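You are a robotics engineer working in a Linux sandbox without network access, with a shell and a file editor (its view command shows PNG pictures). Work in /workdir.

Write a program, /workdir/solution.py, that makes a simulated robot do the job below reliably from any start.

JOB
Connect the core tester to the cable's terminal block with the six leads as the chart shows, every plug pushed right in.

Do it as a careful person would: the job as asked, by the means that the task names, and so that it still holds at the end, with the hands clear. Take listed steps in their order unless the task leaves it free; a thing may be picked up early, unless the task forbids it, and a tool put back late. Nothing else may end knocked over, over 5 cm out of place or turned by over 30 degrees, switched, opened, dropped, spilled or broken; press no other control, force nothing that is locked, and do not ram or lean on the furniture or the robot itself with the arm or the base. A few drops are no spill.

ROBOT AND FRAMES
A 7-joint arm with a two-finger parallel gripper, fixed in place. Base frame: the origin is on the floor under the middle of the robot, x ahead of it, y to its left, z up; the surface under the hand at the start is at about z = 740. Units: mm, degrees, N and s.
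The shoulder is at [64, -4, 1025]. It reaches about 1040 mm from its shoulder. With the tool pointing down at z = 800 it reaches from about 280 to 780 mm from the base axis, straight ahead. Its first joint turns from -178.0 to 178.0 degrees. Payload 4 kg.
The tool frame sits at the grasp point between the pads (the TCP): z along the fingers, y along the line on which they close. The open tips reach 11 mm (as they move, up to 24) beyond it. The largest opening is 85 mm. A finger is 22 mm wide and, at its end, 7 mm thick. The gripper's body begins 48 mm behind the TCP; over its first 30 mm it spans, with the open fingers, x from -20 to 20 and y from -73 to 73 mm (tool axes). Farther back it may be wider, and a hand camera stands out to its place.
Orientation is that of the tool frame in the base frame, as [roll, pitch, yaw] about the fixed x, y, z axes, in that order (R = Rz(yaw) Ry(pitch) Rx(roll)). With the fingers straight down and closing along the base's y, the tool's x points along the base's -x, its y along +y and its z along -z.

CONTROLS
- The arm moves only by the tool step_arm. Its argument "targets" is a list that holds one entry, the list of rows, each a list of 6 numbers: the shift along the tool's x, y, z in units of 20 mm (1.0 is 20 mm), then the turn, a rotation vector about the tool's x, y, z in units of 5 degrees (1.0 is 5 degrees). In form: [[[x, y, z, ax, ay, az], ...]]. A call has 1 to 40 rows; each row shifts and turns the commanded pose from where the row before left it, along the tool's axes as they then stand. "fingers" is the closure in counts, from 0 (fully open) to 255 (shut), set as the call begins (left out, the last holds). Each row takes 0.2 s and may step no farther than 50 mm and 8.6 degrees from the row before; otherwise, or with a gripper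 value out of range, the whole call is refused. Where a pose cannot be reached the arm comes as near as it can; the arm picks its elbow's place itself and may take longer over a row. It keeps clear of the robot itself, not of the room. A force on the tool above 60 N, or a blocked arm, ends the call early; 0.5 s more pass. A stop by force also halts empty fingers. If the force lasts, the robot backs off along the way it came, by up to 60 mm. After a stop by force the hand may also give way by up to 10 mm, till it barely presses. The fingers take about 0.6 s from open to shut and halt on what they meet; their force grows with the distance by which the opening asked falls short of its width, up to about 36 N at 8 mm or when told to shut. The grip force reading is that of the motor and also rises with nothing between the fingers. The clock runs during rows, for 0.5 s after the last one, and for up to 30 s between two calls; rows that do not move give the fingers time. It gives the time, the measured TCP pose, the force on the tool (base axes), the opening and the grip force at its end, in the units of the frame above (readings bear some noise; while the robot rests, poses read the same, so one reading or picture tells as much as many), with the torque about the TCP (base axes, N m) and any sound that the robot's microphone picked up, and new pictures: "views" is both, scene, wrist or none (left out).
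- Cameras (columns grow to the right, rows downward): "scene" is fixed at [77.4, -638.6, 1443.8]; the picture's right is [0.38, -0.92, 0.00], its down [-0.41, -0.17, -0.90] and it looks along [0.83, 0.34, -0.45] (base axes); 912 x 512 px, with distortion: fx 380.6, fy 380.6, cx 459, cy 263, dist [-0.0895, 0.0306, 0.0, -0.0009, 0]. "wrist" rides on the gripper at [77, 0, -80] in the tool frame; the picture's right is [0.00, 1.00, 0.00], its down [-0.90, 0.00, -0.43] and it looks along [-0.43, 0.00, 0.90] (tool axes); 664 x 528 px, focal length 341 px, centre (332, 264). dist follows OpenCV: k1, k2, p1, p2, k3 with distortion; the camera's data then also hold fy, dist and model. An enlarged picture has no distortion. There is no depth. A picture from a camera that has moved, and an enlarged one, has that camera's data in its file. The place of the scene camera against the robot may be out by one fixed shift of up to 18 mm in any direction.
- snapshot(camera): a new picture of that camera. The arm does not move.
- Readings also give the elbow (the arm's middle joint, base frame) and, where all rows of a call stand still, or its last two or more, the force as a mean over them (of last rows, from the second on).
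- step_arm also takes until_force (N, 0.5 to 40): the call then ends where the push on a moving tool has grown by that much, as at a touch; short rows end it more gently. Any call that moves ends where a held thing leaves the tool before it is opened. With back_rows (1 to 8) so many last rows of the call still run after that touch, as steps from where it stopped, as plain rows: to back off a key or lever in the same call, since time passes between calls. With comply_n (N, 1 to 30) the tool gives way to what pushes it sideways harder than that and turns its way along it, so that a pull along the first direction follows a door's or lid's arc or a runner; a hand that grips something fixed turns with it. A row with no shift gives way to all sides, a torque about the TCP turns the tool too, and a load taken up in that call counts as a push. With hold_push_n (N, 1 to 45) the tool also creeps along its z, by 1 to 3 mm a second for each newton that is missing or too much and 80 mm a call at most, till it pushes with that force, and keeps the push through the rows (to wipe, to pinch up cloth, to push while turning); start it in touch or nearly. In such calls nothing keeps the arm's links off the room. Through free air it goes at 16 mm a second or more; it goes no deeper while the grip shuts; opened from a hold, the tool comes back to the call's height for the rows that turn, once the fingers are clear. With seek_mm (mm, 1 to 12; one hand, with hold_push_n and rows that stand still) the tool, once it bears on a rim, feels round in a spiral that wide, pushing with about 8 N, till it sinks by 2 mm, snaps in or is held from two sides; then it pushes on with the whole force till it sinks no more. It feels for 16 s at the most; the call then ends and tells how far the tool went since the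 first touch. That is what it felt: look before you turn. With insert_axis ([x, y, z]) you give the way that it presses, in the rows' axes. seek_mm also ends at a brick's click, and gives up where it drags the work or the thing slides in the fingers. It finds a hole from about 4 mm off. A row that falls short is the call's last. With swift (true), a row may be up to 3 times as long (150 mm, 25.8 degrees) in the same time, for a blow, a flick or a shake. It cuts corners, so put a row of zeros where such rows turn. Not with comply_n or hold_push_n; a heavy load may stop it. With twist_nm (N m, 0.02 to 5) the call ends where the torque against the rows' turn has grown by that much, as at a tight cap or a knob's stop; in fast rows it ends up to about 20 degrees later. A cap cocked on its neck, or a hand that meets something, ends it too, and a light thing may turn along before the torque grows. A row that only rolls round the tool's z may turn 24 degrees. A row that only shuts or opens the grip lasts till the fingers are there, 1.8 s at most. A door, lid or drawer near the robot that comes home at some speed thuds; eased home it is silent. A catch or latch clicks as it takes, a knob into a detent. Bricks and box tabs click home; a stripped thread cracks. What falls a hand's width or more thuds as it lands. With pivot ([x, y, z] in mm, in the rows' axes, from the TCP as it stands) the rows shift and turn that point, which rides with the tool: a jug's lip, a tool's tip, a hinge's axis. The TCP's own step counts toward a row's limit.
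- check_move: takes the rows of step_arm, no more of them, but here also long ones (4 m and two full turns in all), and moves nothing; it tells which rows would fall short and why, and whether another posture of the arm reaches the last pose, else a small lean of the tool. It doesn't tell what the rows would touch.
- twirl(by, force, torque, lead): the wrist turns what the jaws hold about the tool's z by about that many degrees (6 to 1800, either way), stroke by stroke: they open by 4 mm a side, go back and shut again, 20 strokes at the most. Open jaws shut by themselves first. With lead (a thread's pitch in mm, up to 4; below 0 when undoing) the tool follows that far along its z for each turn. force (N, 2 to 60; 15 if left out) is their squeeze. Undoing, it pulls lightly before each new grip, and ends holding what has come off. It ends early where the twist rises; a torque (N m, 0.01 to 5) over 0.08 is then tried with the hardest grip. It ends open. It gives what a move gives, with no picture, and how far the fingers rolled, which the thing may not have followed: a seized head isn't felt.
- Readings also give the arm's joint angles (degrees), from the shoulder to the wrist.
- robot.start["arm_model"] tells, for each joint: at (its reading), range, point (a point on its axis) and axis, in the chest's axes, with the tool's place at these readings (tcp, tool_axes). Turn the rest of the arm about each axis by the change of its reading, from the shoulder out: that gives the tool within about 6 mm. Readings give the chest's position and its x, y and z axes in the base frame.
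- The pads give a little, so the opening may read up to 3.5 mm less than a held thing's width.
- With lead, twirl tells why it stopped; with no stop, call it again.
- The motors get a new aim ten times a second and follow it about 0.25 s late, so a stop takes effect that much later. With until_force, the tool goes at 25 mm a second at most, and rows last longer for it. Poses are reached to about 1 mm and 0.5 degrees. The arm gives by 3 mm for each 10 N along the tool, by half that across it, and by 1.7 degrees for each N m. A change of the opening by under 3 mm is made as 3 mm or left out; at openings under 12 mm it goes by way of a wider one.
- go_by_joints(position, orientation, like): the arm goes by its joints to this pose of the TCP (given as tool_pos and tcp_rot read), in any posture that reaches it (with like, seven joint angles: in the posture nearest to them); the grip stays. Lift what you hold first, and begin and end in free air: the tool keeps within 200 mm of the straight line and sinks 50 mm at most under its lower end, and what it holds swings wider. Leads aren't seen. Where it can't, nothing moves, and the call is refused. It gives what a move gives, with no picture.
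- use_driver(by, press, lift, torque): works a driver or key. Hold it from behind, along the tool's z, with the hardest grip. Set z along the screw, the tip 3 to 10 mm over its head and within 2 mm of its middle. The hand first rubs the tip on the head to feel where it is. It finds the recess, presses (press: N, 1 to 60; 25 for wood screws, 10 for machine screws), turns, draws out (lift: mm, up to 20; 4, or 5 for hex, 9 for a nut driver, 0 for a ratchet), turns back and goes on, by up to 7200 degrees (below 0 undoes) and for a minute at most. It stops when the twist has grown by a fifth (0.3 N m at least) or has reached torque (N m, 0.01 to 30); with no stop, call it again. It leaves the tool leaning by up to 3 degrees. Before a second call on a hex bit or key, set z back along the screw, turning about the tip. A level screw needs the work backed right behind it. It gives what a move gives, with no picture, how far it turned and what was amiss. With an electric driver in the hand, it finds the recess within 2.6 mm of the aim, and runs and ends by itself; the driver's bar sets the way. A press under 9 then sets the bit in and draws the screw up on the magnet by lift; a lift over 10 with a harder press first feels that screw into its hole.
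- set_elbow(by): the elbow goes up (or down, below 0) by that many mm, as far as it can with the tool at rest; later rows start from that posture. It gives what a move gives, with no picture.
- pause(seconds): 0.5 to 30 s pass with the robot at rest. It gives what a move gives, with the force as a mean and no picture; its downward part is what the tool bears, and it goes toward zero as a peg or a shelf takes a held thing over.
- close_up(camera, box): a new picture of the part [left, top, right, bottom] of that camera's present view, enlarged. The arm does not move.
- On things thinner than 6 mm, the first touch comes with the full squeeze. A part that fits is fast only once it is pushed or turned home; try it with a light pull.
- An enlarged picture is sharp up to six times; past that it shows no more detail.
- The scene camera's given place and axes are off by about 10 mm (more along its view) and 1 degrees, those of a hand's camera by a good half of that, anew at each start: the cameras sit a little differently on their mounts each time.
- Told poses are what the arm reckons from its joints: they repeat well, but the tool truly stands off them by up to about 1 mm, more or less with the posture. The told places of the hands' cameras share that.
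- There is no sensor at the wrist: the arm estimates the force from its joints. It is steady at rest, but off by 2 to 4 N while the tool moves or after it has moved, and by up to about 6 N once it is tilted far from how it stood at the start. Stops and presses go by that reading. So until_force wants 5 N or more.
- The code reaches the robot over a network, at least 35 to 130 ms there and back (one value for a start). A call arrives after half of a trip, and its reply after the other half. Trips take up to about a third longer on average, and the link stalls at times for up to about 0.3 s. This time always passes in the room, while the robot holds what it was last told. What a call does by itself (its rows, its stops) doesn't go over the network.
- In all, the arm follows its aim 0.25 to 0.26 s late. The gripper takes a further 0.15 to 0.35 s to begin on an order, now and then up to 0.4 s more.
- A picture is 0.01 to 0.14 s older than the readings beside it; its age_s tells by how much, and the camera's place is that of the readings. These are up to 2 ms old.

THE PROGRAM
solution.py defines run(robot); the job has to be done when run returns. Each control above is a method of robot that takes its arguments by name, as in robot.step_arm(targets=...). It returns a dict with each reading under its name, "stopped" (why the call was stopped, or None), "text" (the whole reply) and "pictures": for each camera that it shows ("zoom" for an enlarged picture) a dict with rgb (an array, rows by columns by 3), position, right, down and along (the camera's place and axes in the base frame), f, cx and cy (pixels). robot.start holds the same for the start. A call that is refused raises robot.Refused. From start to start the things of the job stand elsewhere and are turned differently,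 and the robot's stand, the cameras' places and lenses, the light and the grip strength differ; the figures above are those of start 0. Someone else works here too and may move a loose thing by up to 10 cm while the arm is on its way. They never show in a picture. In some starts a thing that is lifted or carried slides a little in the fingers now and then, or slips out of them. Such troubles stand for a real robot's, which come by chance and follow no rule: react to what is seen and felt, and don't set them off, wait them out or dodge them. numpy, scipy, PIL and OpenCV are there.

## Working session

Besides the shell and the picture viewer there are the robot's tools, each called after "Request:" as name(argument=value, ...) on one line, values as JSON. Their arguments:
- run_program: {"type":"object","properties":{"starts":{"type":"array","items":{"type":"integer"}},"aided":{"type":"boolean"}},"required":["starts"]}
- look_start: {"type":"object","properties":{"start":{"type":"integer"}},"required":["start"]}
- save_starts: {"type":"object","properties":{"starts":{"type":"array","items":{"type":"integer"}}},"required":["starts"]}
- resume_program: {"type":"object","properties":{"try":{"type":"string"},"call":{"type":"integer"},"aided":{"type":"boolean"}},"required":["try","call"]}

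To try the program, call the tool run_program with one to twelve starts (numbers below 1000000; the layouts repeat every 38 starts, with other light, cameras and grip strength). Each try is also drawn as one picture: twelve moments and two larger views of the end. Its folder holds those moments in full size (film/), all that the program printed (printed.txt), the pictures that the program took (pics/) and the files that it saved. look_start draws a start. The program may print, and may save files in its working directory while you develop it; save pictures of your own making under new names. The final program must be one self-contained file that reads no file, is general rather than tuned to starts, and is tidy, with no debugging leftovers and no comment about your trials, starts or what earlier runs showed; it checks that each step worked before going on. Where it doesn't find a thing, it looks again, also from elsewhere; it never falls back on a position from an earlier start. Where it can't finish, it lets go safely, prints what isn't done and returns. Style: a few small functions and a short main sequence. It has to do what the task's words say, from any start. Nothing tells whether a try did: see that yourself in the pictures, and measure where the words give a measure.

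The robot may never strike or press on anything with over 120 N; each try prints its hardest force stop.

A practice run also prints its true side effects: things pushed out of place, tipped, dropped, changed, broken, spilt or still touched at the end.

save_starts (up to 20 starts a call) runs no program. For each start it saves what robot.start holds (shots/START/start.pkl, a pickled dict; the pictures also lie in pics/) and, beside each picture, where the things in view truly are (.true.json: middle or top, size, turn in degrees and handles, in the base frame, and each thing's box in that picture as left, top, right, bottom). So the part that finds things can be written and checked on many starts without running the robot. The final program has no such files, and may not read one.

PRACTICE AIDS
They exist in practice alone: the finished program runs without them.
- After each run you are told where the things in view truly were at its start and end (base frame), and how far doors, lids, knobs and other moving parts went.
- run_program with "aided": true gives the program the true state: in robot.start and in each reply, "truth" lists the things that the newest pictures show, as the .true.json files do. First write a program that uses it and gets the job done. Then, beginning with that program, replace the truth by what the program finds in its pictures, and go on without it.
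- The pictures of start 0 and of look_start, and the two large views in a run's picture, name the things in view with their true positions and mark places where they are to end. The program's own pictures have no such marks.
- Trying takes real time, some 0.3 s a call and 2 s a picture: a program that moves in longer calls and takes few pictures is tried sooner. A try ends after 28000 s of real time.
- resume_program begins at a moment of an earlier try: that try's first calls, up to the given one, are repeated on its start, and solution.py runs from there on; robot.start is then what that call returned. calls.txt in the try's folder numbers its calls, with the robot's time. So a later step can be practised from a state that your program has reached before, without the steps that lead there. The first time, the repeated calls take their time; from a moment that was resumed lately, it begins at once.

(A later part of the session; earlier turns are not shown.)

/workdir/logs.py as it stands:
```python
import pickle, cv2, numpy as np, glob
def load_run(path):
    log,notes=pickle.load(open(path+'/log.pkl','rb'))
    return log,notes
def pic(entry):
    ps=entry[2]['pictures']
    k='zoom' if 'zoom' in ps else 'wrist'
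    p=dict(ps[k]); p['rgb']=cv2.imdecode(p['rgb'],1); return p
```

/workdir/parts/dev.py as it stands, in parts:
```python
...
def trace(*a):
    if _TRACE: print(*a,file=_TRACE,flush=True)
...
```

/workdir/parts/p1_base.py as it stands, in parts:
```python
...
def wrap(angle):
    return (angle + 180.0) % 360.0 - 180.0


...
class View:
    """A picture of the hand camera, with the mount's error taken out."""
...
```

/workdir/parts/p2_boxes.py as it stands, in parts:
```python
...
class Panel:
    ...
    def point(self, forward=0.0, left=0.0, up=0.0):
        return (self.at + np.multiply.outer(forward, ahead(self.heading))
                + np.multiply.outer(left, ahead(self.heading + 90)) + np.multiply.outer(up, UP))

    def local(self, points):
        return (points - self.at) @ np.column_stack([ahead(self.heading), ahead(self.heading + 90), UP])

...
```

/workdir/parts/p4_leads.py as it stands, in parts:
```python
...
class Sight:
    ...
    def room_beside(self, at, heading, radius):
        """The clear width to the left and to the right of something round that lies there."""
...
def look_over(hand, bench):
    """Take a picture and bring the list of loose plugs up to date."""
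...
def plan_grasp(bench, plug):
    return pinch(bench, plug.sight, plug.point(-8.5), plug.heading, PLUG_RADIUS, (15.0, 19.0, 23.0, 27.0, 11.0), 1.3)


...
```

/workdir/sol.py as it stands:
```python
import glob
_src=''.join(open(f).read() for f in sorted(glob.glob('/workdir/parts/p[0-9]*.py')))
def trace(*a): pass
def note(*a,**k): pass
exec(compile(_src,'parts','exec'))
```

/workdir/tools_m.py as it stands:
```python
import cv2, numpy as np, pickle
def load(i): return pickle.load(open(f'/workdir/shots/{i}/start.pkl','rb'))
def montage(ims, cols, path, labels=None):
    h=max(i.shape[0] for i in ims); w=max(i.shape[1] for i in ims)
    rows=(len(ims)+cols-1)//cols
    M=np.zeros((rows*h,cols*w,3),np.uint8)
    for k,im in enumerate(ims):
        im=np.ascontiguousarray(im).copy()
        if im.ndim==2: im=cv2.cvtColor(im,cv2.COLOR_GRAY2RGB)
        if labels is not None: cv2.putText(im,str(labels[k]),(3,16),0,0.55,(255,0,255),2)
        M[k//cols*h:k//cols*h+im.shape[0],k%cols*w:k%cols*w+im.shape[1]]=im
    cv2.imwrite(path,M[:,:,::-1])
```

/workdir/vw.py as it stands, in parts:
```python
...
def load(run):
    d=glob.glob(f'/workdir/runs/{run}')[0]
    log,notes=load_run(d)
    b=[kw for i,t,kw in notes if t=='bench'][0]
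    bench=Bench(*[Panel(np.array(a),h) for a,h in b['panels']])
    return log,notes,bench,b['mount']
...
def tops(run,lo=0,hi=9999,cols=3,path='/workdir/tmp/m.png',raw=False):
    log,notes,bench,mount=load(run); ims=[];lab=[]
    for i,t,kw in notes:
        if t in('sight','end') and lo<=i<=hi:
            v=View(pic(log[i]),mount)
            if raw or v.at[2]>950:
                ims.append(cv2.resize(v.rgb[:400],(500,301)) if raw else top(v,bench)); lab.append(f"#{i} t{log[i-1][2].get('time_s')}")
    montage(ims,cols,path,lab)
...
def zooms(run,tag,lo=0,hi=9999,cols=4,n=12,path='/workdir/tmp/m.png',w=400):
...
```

View /workdir/tmp/m.png

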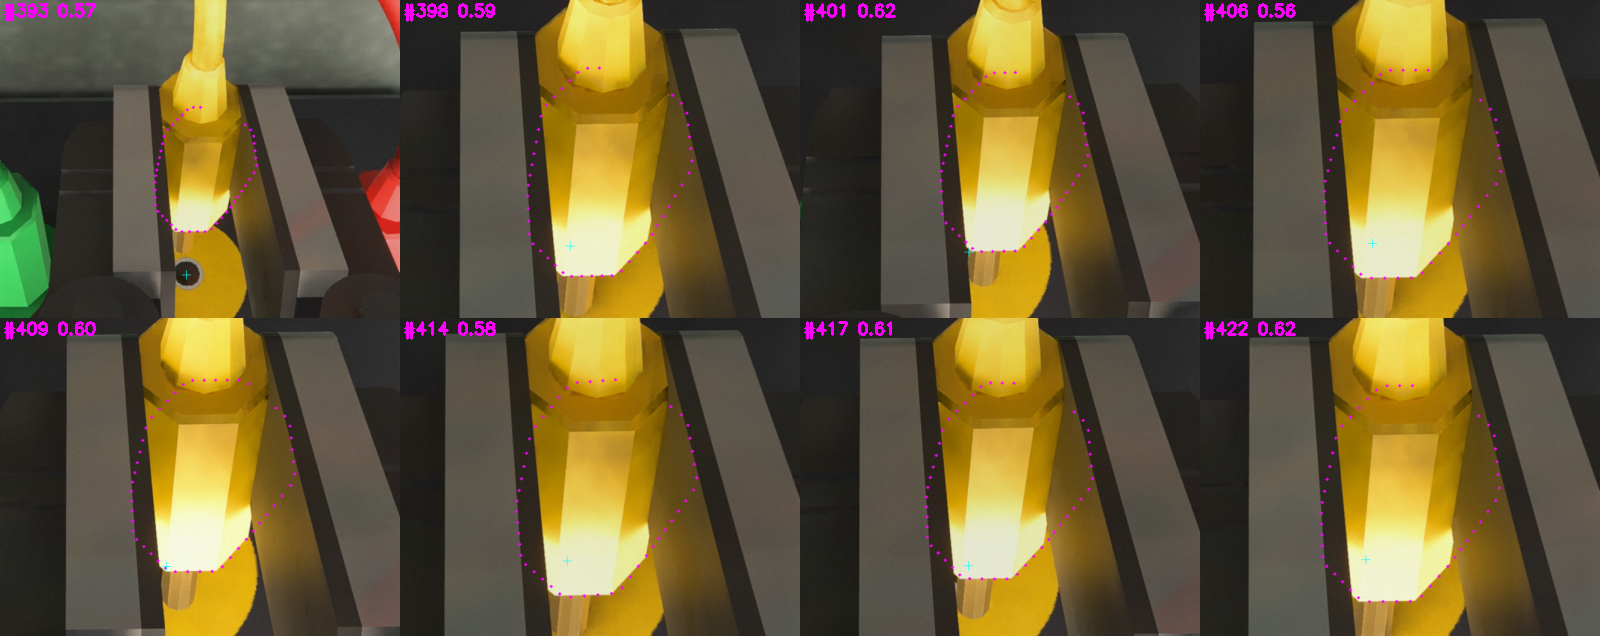

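```bash
cd /workdir && python3 - <<'E'
import glob,re,numpy as np
from collections import defaultdict
F=defaultdict(list)
for d in glob.glob('runs/014_*'):
    col=None;first=False
    for l in open(d+'/trace.txt'):
        if l.startswith('connect'): col=l.split()[1]; first=True
        if l.strip().startswith('held') and first:
            first=False
            f=float(re.search(r'fit ([\d.]+)',l).group(1)); F[col].append(f)
            if 'SLID' in l or f<0.68: print(d[-7:],col,l.strip())
for c in F: print(c,np.percentile(F[c],[0,10,50,100]).round(2))
E
python3 -c "
from vw import *
zooms('014_start9','held',105,150,cols=4,n=8)"; awk '/^next green/{c++} c==2' runs/014_start9/trace.txt | head -24 | cut -c1-190
```

```text
start14 green held [-0.1 -0.3  0.1] p 3.9 fit 0.48 slid [-2.  -0.4  2.2] -27.1 0.78 SLID
_start1 orange held [-1.2 -0.8 -0.7] p 2.9 fit 0.58 slid [-1.2 -0.8 -0.6] 2.8 0.56
_start1 orange held [-0.9 -0.7 -0.6] p 0.7 fit 0.61 slid [-0.9 -0.7 -0.6] 0.7 0.62
_start1 green held [-1.7 -0.3 -0.5] p 1.5 fit 0.67 slid [-2.6 -0.5  0.1] 0.7 0.72
_start1 green held [-1.3 -1.  -0.6] p 1.5 fit 0.61 slid [-1.3 -1.  -0.6] 1.4 0.62
_start1 white held [-0.  -1.2 -0.8] p -0.8 fit 0.44 slid [ 2.6 -0.2 -0.1] 4.0 0.46
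_start1 red held [-0.7 -1.6 -0.6] p 0.9 fit 0.62 slid [6.  0.9 1.4] -10.0 0.56
_start1 red held [ 0.1 -1.1 -0.6] p -0.3 fit 0.66 slid [-2.1 -0.6  0.1] 0.5 0.62
_start1 blue held [-2.2 -0.7 -1.1] p 1.3 fit 0.63 slid [-1.6 -0.6 -1. ] 0.3 0.61
_start1 blue held [ 0.1 -1.3 -0.7] p -0.4 fit 0.66 slid [4.1 0.  1.8] -9.3 0.53
_start1 yellow held [-2.1 -0.7 -0.6] p 0.4 fit 0.61 slid [-4.3 -1.1  0.4] 0.4 0.62
_start1 yellow held [-1.1 -1.3 -1.1] p 0.3 fit 0.49 slid [ 0.  -0.9  0.9] -15.9 0.57 SLID
_start1 yellow held [ 0.5 -1.4 -0.6] p -0.4 fit 0.64 slid [ 0.3 -1.4 -0.6] -0.7 0.64
start16 white held [-0.1  0.5 -0.1] p 0.2 fit 0.45 slid [-0.8 -0.2  1.2] -10.9 0.83 SLID
green [0.48 0.68 0.81 0.91]
orange [0.58 0.75 0.82 0.92]
blue [0.63 0.75 0.84 0.94]
red [0.62 0.71 0.82 0.89]
yellow [0.49 0.69 0.83 0.93]
white [0.44 0.7  0.82 0.91]
next green [-193. -148.    7.] 12 t 153.7
      #105 t155.8 n6 [400.7, 193.6, 847.8] [-179.7, 14.8, -122.7] F [-0.3, 0.5, 0.0] w 25.8 J [-23, 44, -70, 125, -116, -40, -30]
   sees [('green', -193.0, -148.0, 12, 0.94), ('green', -145.0, -214.0, 8, 0.92)]
      #107 t157.5 n4 [391.0, 177.8, 783.5] [-179.7, 14.8, -122.7] F [-0.8, -0.1, -0.6] w 25.8 J [-18, 48, -57, 131, -96, -30, -46]
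      #108 t159.1 n5 [391.9, 178.5, 767.1] [-179.7, 14.8, -122.7] F [-0.4, 0.9, -0.3] w 25.8 J [-16, 50, -54, 131, -89, -30, -52]
      #109 t161.1 n4 [392.0, 178.5, 767.1] [179.8, 15.0, -122.9] F [-1.5, 0.9, -0.9] w 12.5 J [-16, 50, -54, 131, -90, -29, -51]
connect green 0
      #110 t162.9 n6 [375.6, 153.6, 832.8] [179.9, 15.0, -122.9] F [0.5, -0.3, -0.8] w 12.5 J [-29, 41, -68, 132, -112, -33, -30]
      #111 t167.2 n18 [304.3, 488.5, 805.5] [-179.8, 15.1, -134.7] F [-0.3, 0.2, -1.2] w 12.5 J [37, 52, -50, 99, -113, -48, -74]
   held [-0.5 -0.5 -0.6] p 5.4 fit 0.73 slid [-0.5 -0.5 -0.7] 5.5 0.7 
   hole 0.74 right -0.2 down 0.4
      #113 t168.5 n2 [306.8, 491.3, 805.8] [179.9, 11.1, -135.1] F [-1.1, 1.2, -1.1] w 12.5 J [36, 54, -53, 94, -118, -52, -68]
      #114 t169.5 n2 [308.4, 492.4, 806.1] [179.9, 11.2, -135.1] F [-0.2, 0.9, -1.3] w 12.5 J [36, 54, -52, 94, -118, -53, -67]
      #115 t170.6 n2 [309.8, 493.9, 806.0] [179.9, 11.2, -135.1] F [-0.6, -1.0, -1.2] w 12.5 J [36, 55, -52, 94, -118, -53, -67]
   at [-1.6  0.2  0.2]
      #116 t172.3 n6 [313.5, 497.6, 806.3] [-180.0, 10.8, -135.2] F [0.6, -0.4, -0.5] w 12.9 J [36, 55, -53, 92, -119, -54, -66] stopped in row 6: the force on the tool changed by as much as
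   in [3.4 0.1 0.2]
   held [-0.3  0.   0.3] p -1.6 fit 0.68 slid [-2.6  0.5  2.1] -3.0 0.76 SLID
MISS
      #118 t174.1 n4 [304.3, 487.9, 805.5] [-180.0, 10.8, -135.2] F [-1.0, 0.3, -1.2] w 12.9 J [36, 54, -52, 95, -118, -52, -68]
      #119 t175.1 n2 [304.3, 489.0, 803.2] [-179.8, 12.6, -135.1] F [-1.0, 0.0, -0.6] w 12.5 J [36, 53, -51, 97, -116, -50, -71]
   held [ 1.4 -0.1 -0.3] p 3.3 fit 0.72 slid [ 2.1 -0.3 -0.9] 3.7 0.74 
   hole 1.09 right 0.0 down 0.2
      #121 t176.5 n2 [308.0, 491.6, 803.1] [180.0, 11.1, -135.2] F [-0.9, 0.7, -0.7] w 12.5 J [36, 54, -52, 94, -118, -52, -68]
```

View /workdir/tmp/m.png

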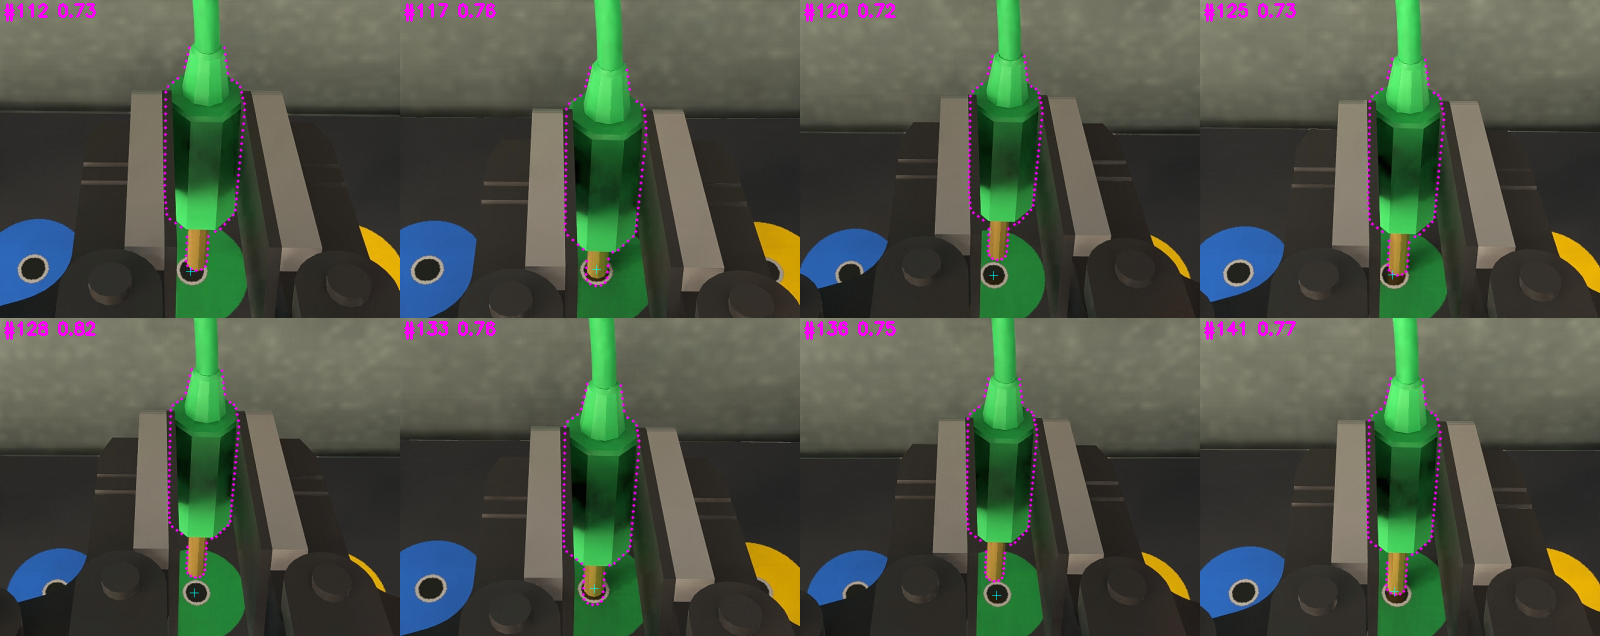

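```bash
cd /workdir && for s in 7 14 15 16 34; do echo == $s; grep -nE '^(next|tow|no tow|connect|FAILED)' runs/014_start$s/trace.txt | grep -A1 -B1 -E 'tow' | grep -v '^--' | cut -c1-150 | sed 's/  */ /g'; done | head -120
```

```text
== 7
245:next orange [ 14. 242. 8.] 18 t 263.4
249:tow orange [ 14. 242. 8.] by [-62. 217. 27.] to [-210. 320. 35.] lands [-143. 342. 27.]
260:next orange [-29. 291. 7.] 18 t 293.2
405:next yellow [ 107. -316. 7.] -38 t 441.8
410:tow yellow [ 107. -316. 7.] by [-111. -196. 25.] to [-135. -235. 33.] lands [-244. 36. 25.]
424:next yellow [ 98. -298. 8.] -25 t 480.3
427:tow yellow [ 98. -298. 8.] by [ -68. -216. 27.] to [-285. -250. 35.] lands [-126. -330. 27.]
438:next yellow [-195. -277. 7.] 167 t 512.7
441:tow yellow [-195. -277. 7.] by [-223. -274. 25.] to [-195. -205. 33.] lands [-174. -189. 25.]
453:next yellow [ -89. -150. 7.] 29 t 535.4
456:tow yellow [ -89. -150. 7.] by [-131. -173. 25.] to [-225. -160. 33.] lands [-185. -138. 25.]
467:next yellow [-185. -131. 7.] 47 t 559.0
== 14
428:next blue [ 83. 446. 7.] 5 t 445.1
431:tow blue [ 83. 446. 7.] by [ 26. 440. 27.] to [-195. 515. 35.] lands [-149. 519. 27.]
443:next blue [-121. 494. 7.] -14 t 473.2
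446:tow blue [-121. 494. 7.] by [-253. 532. 25.] to [-285. 485. 33.] lands [-157. 440. 25.]
457:next blue [-130. 450. 7.] -21 t 501.6
460:tow blue [-130. 450. 7.] by [-238. 486. 25.] to [-270. 425. 33.] lands [-164. 387. 25.]
471:next blue [-136. 418. 7.] 6 t 528.4
474:tow blue [-136. 418. 7.] by [-195. 411. 25.] to [-225. 350. 33.] lands [-167. 356. 25.]
485:next blue [-167. 357. 7.] 7 t 550.5
== 15
33:next orange [-61. 243. 8.] 2 t 56.8
37:tow orange [-61. 243. 8.] by [-204. 251. 25.] to [-285. 185. 33.] lands [-143. 187. 25.]
49:next orange [-123. 180. 7.] -9 t 89.0
86:next orange [-65. 287. 7.] -2 t 122.0
89:tow orange [-65. 287. 7.] by [-194. 245. 25.] to [-180. 230. 33.] lands [-203. 370. 25.]
102:next orange [-75. 300. 7.] 2 t 149.2
105:tow orange [-75. 300. 7.] by [-186. 253. 25.] to [-270. 125. 33.] lands [-146. 133. 25.]
119:next orange [-156. 148. 7.] 5 t 181.6
122:tow orange [-156. 148. 7.] by [-268. 129. 25.] to [-270. 80. 33.] lands [-158. 85. 25.]
135:next orange [-174. 128. 7.] 22 t 210.5
138:tow orange [-174. 128. 7.] by [-240. 100. 25.] to [-255. 35. 33.] lands [-185. 32. 25.]
151:next orange [-183. 36. 7.] -11 t 236.4
260:next blue [-30. 263. 8.] 36 t 338.4
263:tow blue [-30. 263. 8.] by [-175. 158. 25.] to [-240. 185. 33.] lands [-154. 341. 25.]
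274:next blue [-85. 262. 7.] 11 t 369.5
277:tow blue [-85. 262. 7.] by [-155. 248. 25.] to [-225. 275. 33.] lands [-158. 295. 25.]
290:next blue [-73. 310. 7.] 39 t 394.2
444:next green [ 117. -262. 7.] -26 t 539.0
451:tow green [ 117. -262. 7.] by [ -60. -202. 27.] to [-225. -280. 35.] lands [ -54. -331. 27.]
464:next yellow [ 41. -443. 8.] -6 t 567.5
539:next green [ 101. -296. 7.] -26 t 642.3
542:tow green [ 101. -296. 7.] by [ -54. -244. 27.] to [-240. -310. 35.] lands [ -90. -343. 27.]
555:next green [ -40. -287. 7.] -10 t 687.9
== 16
354:next yellow [ -68. -440. 7.] -64 t 376.6
357:tow yellow [ -68. -440. 7.] by [ -87. -397. 25.] to [-210. -280. 33.] lands [-190. -321. 25.]
369:next yellow [-194. -323. 7.] -71 t 405.4
372:tow yellow [-194. -323. 7.] by [-186. -346. 25.] to [-225. -370. 33.] lands [-249. -360. 25.]
383:next yellow [-250. -349. 7.] -79 t 426.7
386:tow yellow [-250. -349. 7.] by [-255. -302. 25.] to [-210. -160. 33.] lands [-176. -191. 25.]
397:next yellow [-175. -193. 7.] -37 t 454.5
400:tow yellow [-175. -193. 7.] by [-213. -163. 25.] to [-270. -205. 33.] lands [-241. -240. 25.]
413:next yellow [-256. -250. 7.] -71 t 480.6
417:tow yellow [-256. -250. 7.] by [-263. -162. 25.] to [-165. -295. 33.] lands [-174. -383. 25.]
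428:next yellow [-162. -382. 7.] -79 t 512.2
465:next white [-120. -143. 8.] -77 t 551.8
468:tow white [-120. -143. 8.] by [-132. -4. 25.] to [-225. 20. 33.] lands [-231. -122. 25.]
478:next white [-138. -149. 7.] -64 t 572.3
481:tow white [-138. -149. 7.] by [-158. -106. 25.] to [-225. -85. 33.] lands [-209. -128. 25.]
492:next white [-215. -133. 7.] -76 t 596.7
== 34
208:next white [ 97. -249. 7.] 11 t 225.7
211:tow white [ 97. -249. 7.] by [ 6. -266. 27.] to [-225. -400. 35.] lands [-144. -387. 27.]
223:next white [-129. -365. 7.] 8 t 256.9
369:next blue [-43. 428. 7.] -27 t 400.9
378:no tow for blue
379:next blue [-24. 463. 8.] -25 t 412.6
389:no tow for blue
390:next blue [-43. 429. 7.] -27 t 424.5
399:no tow for blue
400:next red [ 83. 377. 7.] -17 t 435.3
403:tow red [ 83. 377. 7.] by [ -6. 402. 27.] to [-225. 395. 35.] lands [-145. 378. 27.]
415:next red [-116. 296. 7.] -45 t 467.6
449:next red [ 91. 415. 7.] -6 t 499.2
452:tow red [ 91. 415. 7.] by [ -1. 422. 27.] to [-120. 335. 35.] lands [-38. 332. 27.]
464:next red [-28. 341. 7.] 1 t 528.4
500:next blue [-167. 82. 7.] -72 t 565.0
503:tow blue [-167. 82. 7.] by [-179. 124. 25.] to [-255. 200. 33.] lands [-241. 156. 25.]
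515:next blue [-244. 157. 7.] -81 t 594.2
```

```bash
cd /workdir && grep -n -B3 -A14 '^tow yellow' runs/014_start16/trace.txt | grep -E 'next|#' | awk '{print $1,$2}' | head -3; sed -n '354,356p;428,430p' runs/014_start16/trace.txt | cut -c1-100; python3 -c "
from vw import *
tops('014_start16',262,335,raw=True,cols=3)"
```

```text
354-next yellow
355- #269
358- #271
next yellow [ -68. -440.    7.] -64 t 376.6
      #269 t378.5 n5 [627.3, 94.5, 957.7] [-180.0, 0.1, -134.8] F [-0.8, 0.5, -0.2] w 30.0 J [-16, 5
   sees [('yellow', -68.0, -440.0, -64, 0.84)]
next yellow [-162. -382.    7.] -79 t 512.2
      #333 t515.9 n14 [590.7, 45.7, 847.5] [179.9, 15.0, 146.3] F [-0.4, 0.5, 0.2] w 26.1 J [-13, 42
   sees [('yellow', -162.0, -382.0, -79, 0.89), ('white', -32.0, -344.0, -13, 0.81)]
```

View /workdir/tmp/m.png

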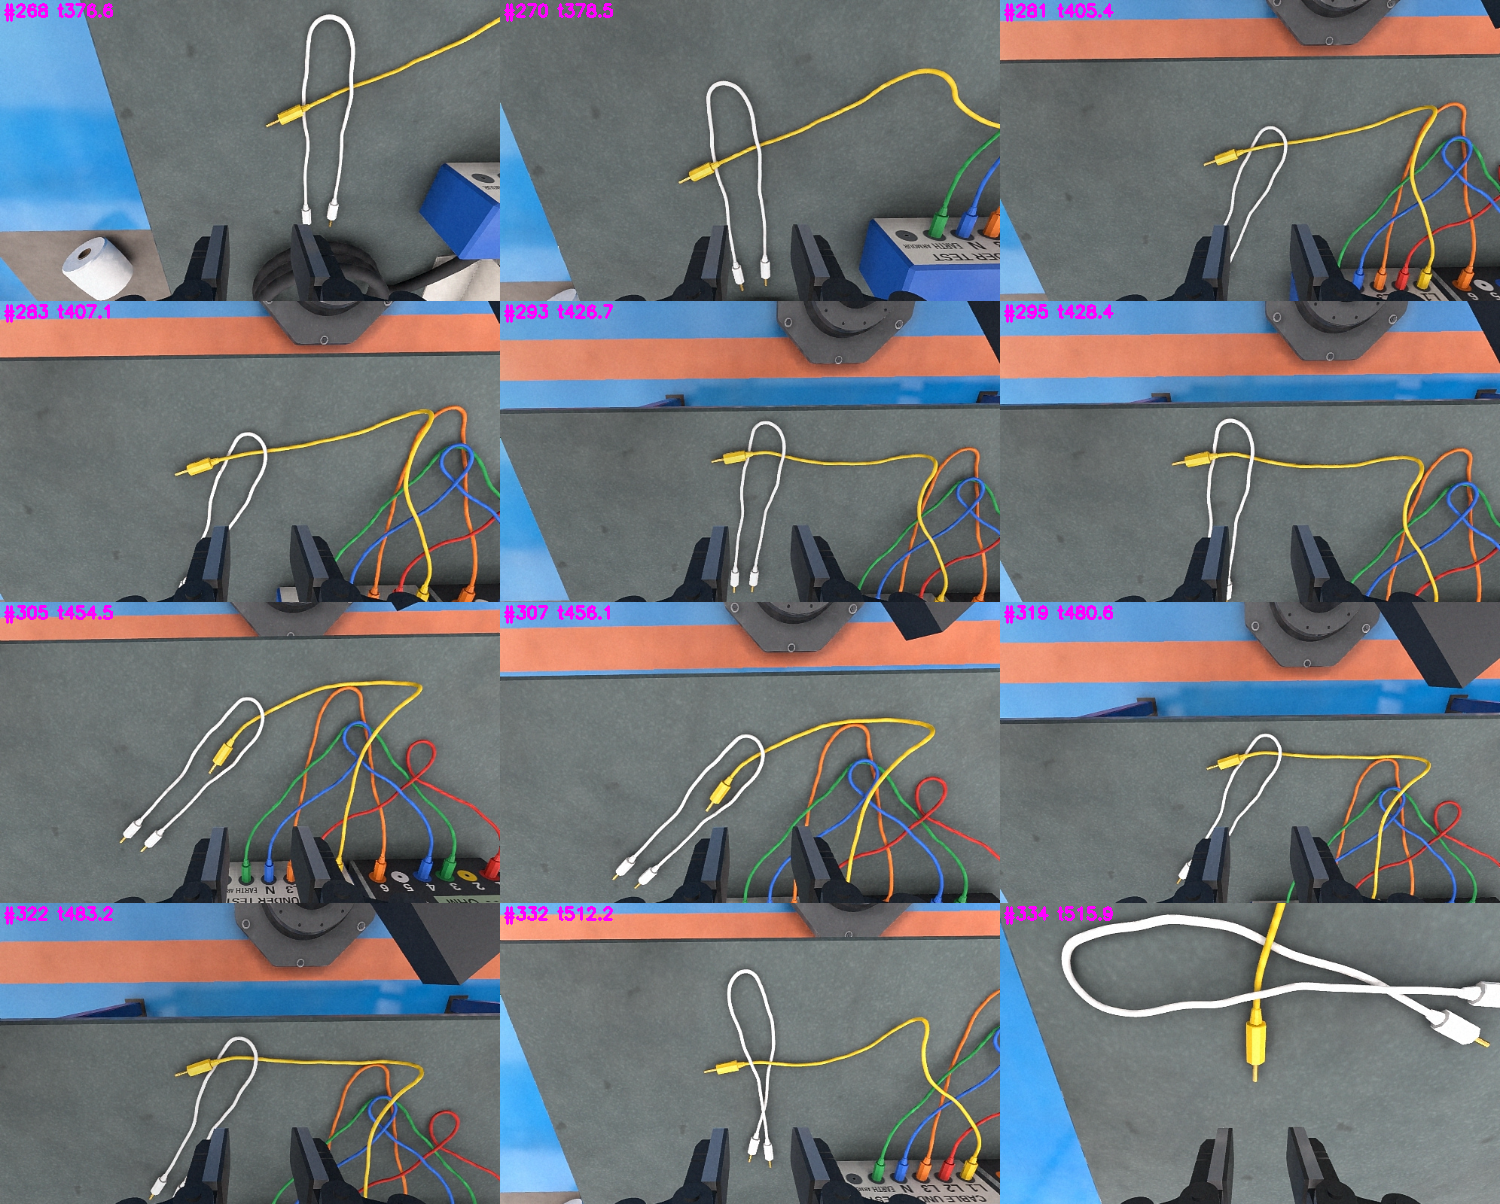

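```bash
cd /workdir && sed -n '428,430p;485,487p' runs/014_start14/trace.txt | cut -c1-60; sed -n '86,88p;151,153p' runs/014_start15/trace.txt | cut -c1-60; python3 -c "
from vw import *
tops('014_start14',312,365,raw=True,cols=3,path='/workdir/tmp/m.png')
tops('014_start15',66,125,raw=True,cols=3,path='/workdir/tmp/m2.png')"
```

```text
next blue [ 83. 446.   7.] 5 t 445.1
      #325 t446.6 n3 [113.0, 736.3, 942.7] [180.0, 20.1, -13
   sees [('blue', 79.0, 484.0, 5, 0.85), ('blue', 83.0, 446.
next blue [-167.  357.    7.] 7 t 550.5
      #374 t552.6 n6 [97.3, 603.2, 847.4] [-179.7, 14.9, -12
   sees [('blue', -167.0, 357.0, 7, 0.93), ('blue', -160.0, 
next orange [-65. 287.   7.] -2 t 122.0
      #82 t123.6 n4 [95.1, 574.4, 959.2] [-179.8, 0.2, -134.
   sees [('orange', -64.0, 287.0, -2, 0.84)]
next orange [-183.   36.    7.] -11 t 236.4
      #139 t238.4 n6 [242.7, 364.0, 847.3] [-179.8, 14.9, -1
   sees [('orange', -183.0, 36.0, -11, 0.84)]
```

View /workdir/tmp/m.png

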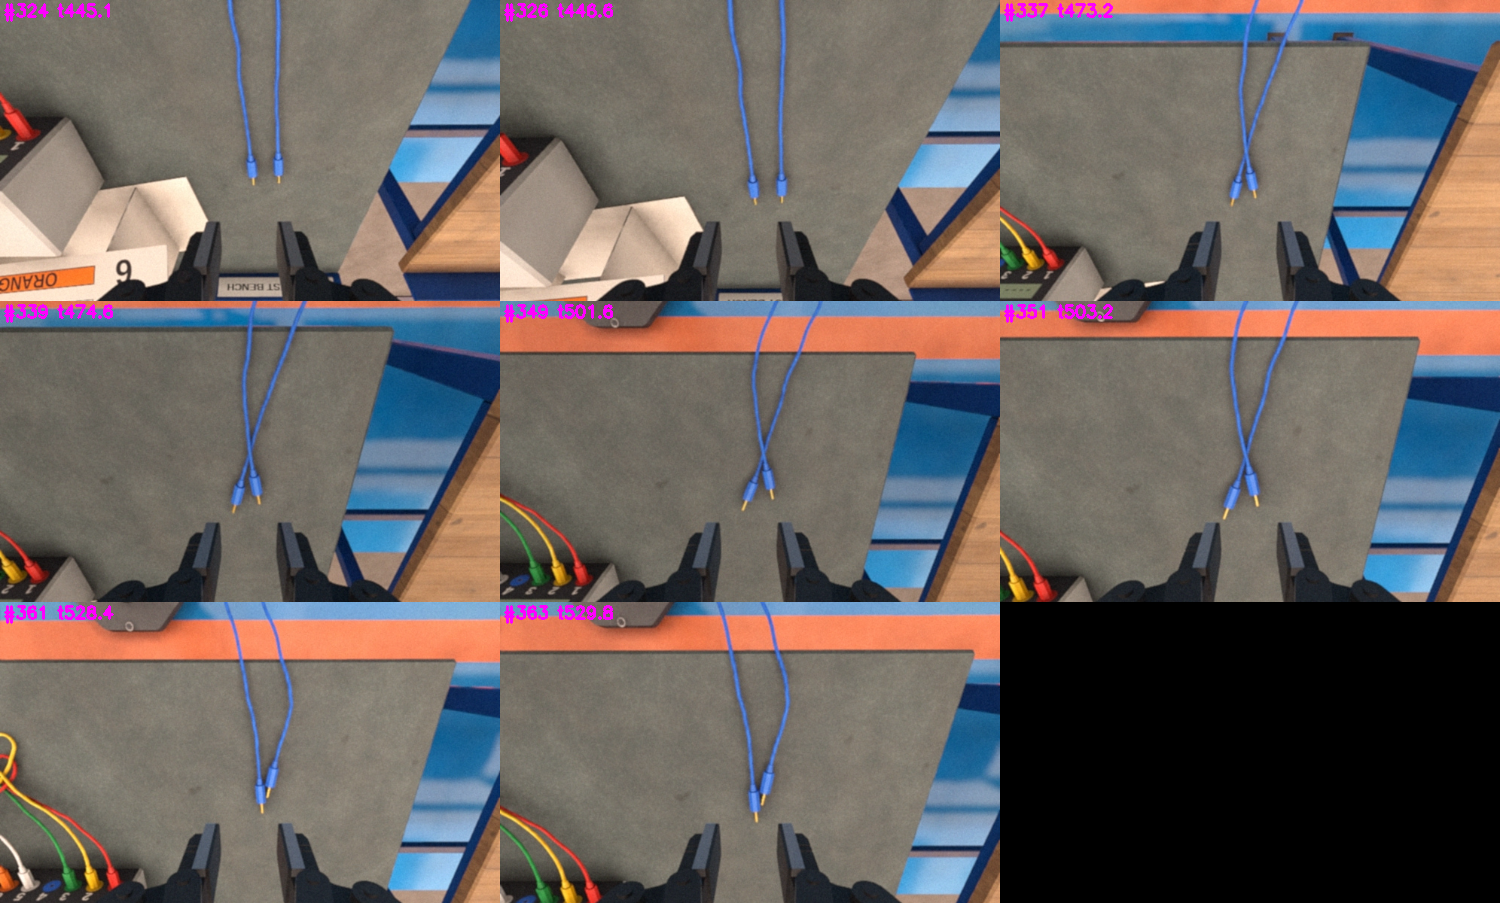

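View /workdir/tmp/m2.png

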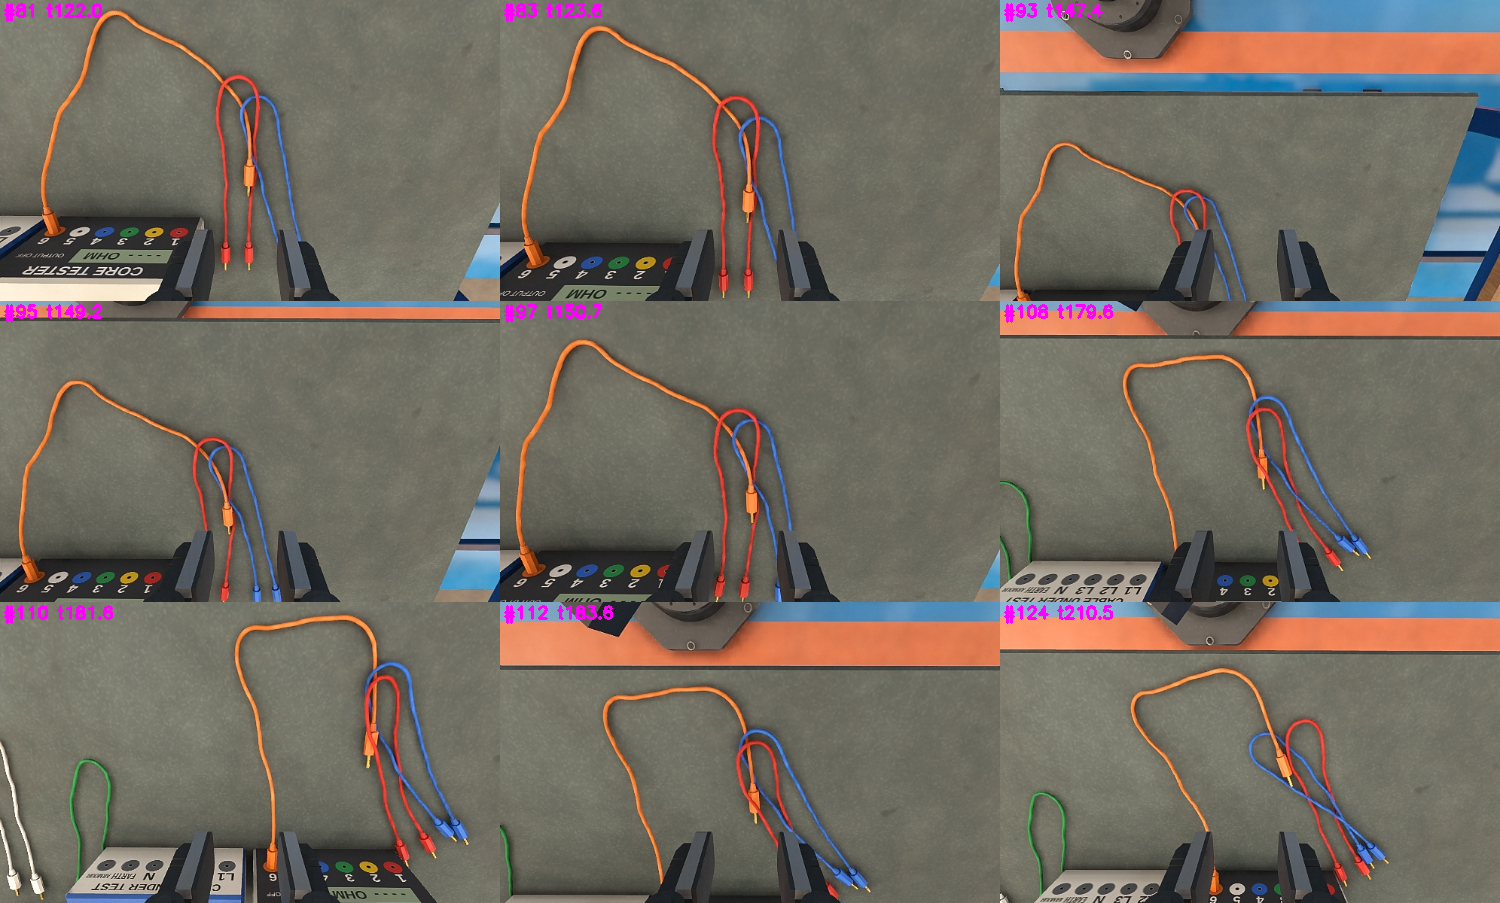

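```bash
cd /workdir && cat > rp.py <<'E'
# replay sights of a run
from vw import *
class FH:
    def __init__(s,v,r): s.v=v; s.at=np.array(r['tool_pos']); s.axes=Rotation.from_euler('xyz',r['tcp_rot'],degrees=True).as_matrix(); s.width=4
    def look(s): return s.v
def sights(run,lo=0,hi=9999):
    log,notes,bench,mount=load(run)
    for i,t,kw in notes:
        if t=='sight' and lo<=i<=hi:
            bench.plugged=set(kw['plugged'])
            r=next(log[j][2] for j in range(i-1,0,-1) if log[j][0] in('step_arm','go_by_joints'))
            s=look_over(FH(View(pic(log[i]),mount),r),bench)
            yield i,s,bench
if __name__=='__main__':
    for i,s,bench in sights(sys.argv[1],int(sys.argv[2]),int(sys.argv[3])):
        for p in bench.loose:
            if p.sight is s and p.colour==sys.argv[4]:
                print(i,bench.frame.local(p.at)[:2].round(),round(wrap(p.heading-bench.frame.heading)),'dist',round(np.linalg.norm(p.at-s.view.at)),'gaps',s.room_beside(p.point(-8.5),p.heading,7).round(1),s.room_beside(p.point(-4),p.heading,7).round(1),'grasp',plan_grasp(bench,p) is not None)
E
python3 rp.py 014_start16 262 335 yellow; python3 rp.py 014_start14 330 375 blue;  python3 rp.py 014_start34 280 310 blue; grep -B1 -A1 'out of reach' runs/014_start34/trace.txt | cut -c1-250 | head -8
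```

```text
268 [ -68. -440.] -64 dist 329 gaps [ 3.1 24. ] [ 3.1 24. ] grasp False
270 [ -68. -440.] -64 dist 314 gaps [ 2.8 24. ] [ 2.8 24. ] grasp False
281 [-194. -323.] -72 dist 344 gaps [ 7.9 24. ] [10.9 24. ] grasp False
283 [-193. -323.] -72 dist 313 gaps [ 7.8 24. ] [11.8 24. ] grasp False
293 [-250. -349.] -79 dist 344 gaps [ 3. 24.] [ 3. 24.] grasp False
295 [-250. -349.] -79 dist 313 gaps [ 2.8 24. ] [ 2.8 24. ] grasp False
305 [-175. -193.] -37 dist 344 gaps [ 9.7 18.7] [ 8.7 19.7] grasp False
307 [-176. -193.] -36 dist 320 gaps [ 9.7 19.7] [ 7.7 20.7] grasp False
319 [-256. -250.] -72 dist 344 gaps [ 3. 24.] [ 3. 24.] grasp False
322 [-256. -250.] -72 dist 313 gaps [ 2.8 24. ] [ 2.8 24. ] grasp False
332 [-162. -383.] -79 dist 348 gaps [24. 24.] [24. 24.] grasp True
334 [-162. -382.] -79 dist 181 gaps [24. 24.] [24. 24.] grasp True
337 [-122.  494.] -14 dist 385 gaps [ 4.9 24. ] [ 6.9 24. ] grasp False
337 [-137.  519.] 10 dist 375 gaps [24.   2.9] [24.   4.9] grasp False
339 [-122.  494.] -14 dist 345 gaps [ 5.7 24. ] [ 7.7 24. ] grasp False
339 [-137.  519.] 10 dist 337 gaps [24.   2.7] [24.   5.7] grasp False
349 [-130.  450.] -21 dist 374 gaps [ 7.9 24. ] [10.9 24. ] grasp False
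349 [-149.  478.] 12 dist 368 gaps [24.   2.8] [24.   3.8] grasp False
351 [-130.  450.] -21 dist 331 gaps [ 7.7 24. ] [10.7 24. ] grasp False
351 [-149.  478.] 12 dist 323 gaps [24.   2.6] [24.   3.6] grasp False
361 [-136.  418.] 6 dist 372 gaps [ 2.8 24. ] [ 2.8 24. ] grasp False
361 [-162.  432.] -10 dist 363 gaps [24.   4.9] [24.   2.9] grasp False
363 [-137.  418.] 6 dist 336 gaps [ 2.7 24. ] [ 2.7 24. ] grasp False
363 [-162.  432.] -10 dist 326 gaps [24.   4.7] [24.   2.7] grasp False
373 [-167.  357.] 7 dist 364 gaps [24. 24.] [24. 24.] grasp True
373 [-160.  433.] 3 dist 375 gaps [24. 24.] [24. 24.] grasp True
375 [-167.  357.] 7 dist 194 gaps [24. 24.] [24. 24.] grasp True
375 [-160.  433.] 3 dist 215 gaps [24. 24.] [24. 24.] grasp True
282 [-25. 463.] -25 dist 371 gaps [24.   3.6] [24.   3.7] grasp False
282 [-43. 428.] -27 dist 355 gaps [15.3  3.3] [16.3  3.3] grasp False
284 [-25. 463.] -26 dist 340 gaps [24.   3.6] [24.   3.6] grasp False
284 [-43. 429.] -27 dist 325 gaps [15.1  3.1] [16.1  3.1] grasp False
286 [-43. 428.] -27 dist 386 gaps [16.2  3.2] [18.2  3.2] grasp False
288 [-24. 464.] -25 dist 323 gaps [24.   3.7] [24.   3.7] grasp False
288 [-43. 428.] -27 dist 304 gaps [14.2  3.2] [16.2  3.2] grasp False
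290 [-47. 431.] -28 dist 440 gaps [16.  4.] [16.  4.] grasp False
292 [-25. 463.] -25 dist 338 gaps [24.   3.3] [24.   3.4] grasp False
292 [-43. 428.] -27 dist 326 gaps [16.  3.] [17.  3.] grasp False
294 [-25. 463.] -25 dist 400 gaps [24.   3.6] [24.   3.7] grasp False
294 [-44. 429.] -27 dist 391 gaps [17.3  3.3] [17.3  3.3] grasp False
297 [-43. 429.] -26 dist 282 gaps [13.3  4.3] [14.3  3.3] grasp False
297 [-24. 463.] -24 dist 301 gaps [24.   3.9] [24.   3.9] grasp False
299 [-25. 463.] -26 dist 431 gaps [24.   3.9] [24.  4.] grasp False
299 [-43. 429.] -27 dist 421 gaps [16.5  3.5] [17.5  3.5] grasp False
301 [-24. 463.] -26 dist 340 gaps [24.   3.5] [24.   3.6] grasp False
301 [-43. 428.] -27 dist 325 gaps [15.1  3.1] [16.1  3.1] grasp False
303 [-26. 463.] -26 dist 393 gaps [24.   3.6] [24.   3.6] grasp False
303 [-44. 428.] -27 dist 383 gaps [16.2  3.2] [17.2  3.2] grasp False
305 [-24. 463.] -24 dist 322 gaps [24.   3.7] [24.   3.7] grasp False
305 [-43. 428.] -26 dist 304 gaps [14.2  4.2] [16.2  3.2] grasp False
307 [-45. 429.] -28 dist 441 gaps [15.  4.] [17.1  4.1] grasp False
309 [-26. 463.] -25 dist 289 gaps [24.   3.2] [24.   3.2] grasp False
309 [-44. 428.] -27 dist 275 gaps [14.8  3.8] [16.8  2.8] grasp False
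   sees [('blue', -43.0, 429.0, -27, 0.92), ('red', 83.0, 377.0, -17, 0.9), ('red', 95.0, 413.0, -17, 0.87), ('blue', -24.0, 463.0, -25, 0.84)]
      #289 t412.6 n12 [-227.0, 637.7, 928.7] [-180.0, 31.4, -133.2] F [0.9, -1.9, 0.5] w 29.6 J [108, 75, -88, 46, -71, -107, -101] out of reach, approached as far as the arm can: row 10 (row 10: the arm would meet the robot's body; short by 
   sees [('blue', -46.0, 431.0, -28, 0.63)]
--
   sees [('red', 83.0, 377.0, -17, 0.89), ('red', 95.0, 413.0, -17, 0.89), ('blue', -43.0, 429.0, -26, 0.89), ('blue', -24.0, 463.0, -24, 0.87)]
      #298 t424.5 n13 [-221.0, 672.1, 929.3] [-179.5, 30.8, -128.5] F [1.7, -0.7, 1.7] w 29.6 J [109, 75, -86, 39, -72, -102, -91] out of reach, approached as far as the arm can: row 11 (row 11: the arm would meet the robot's body; short by 
   sees [('blue', -25.0, 463.0, -26, 0.71), ('blue', -43.0, 429.0, -27, 0.67)]
--
```

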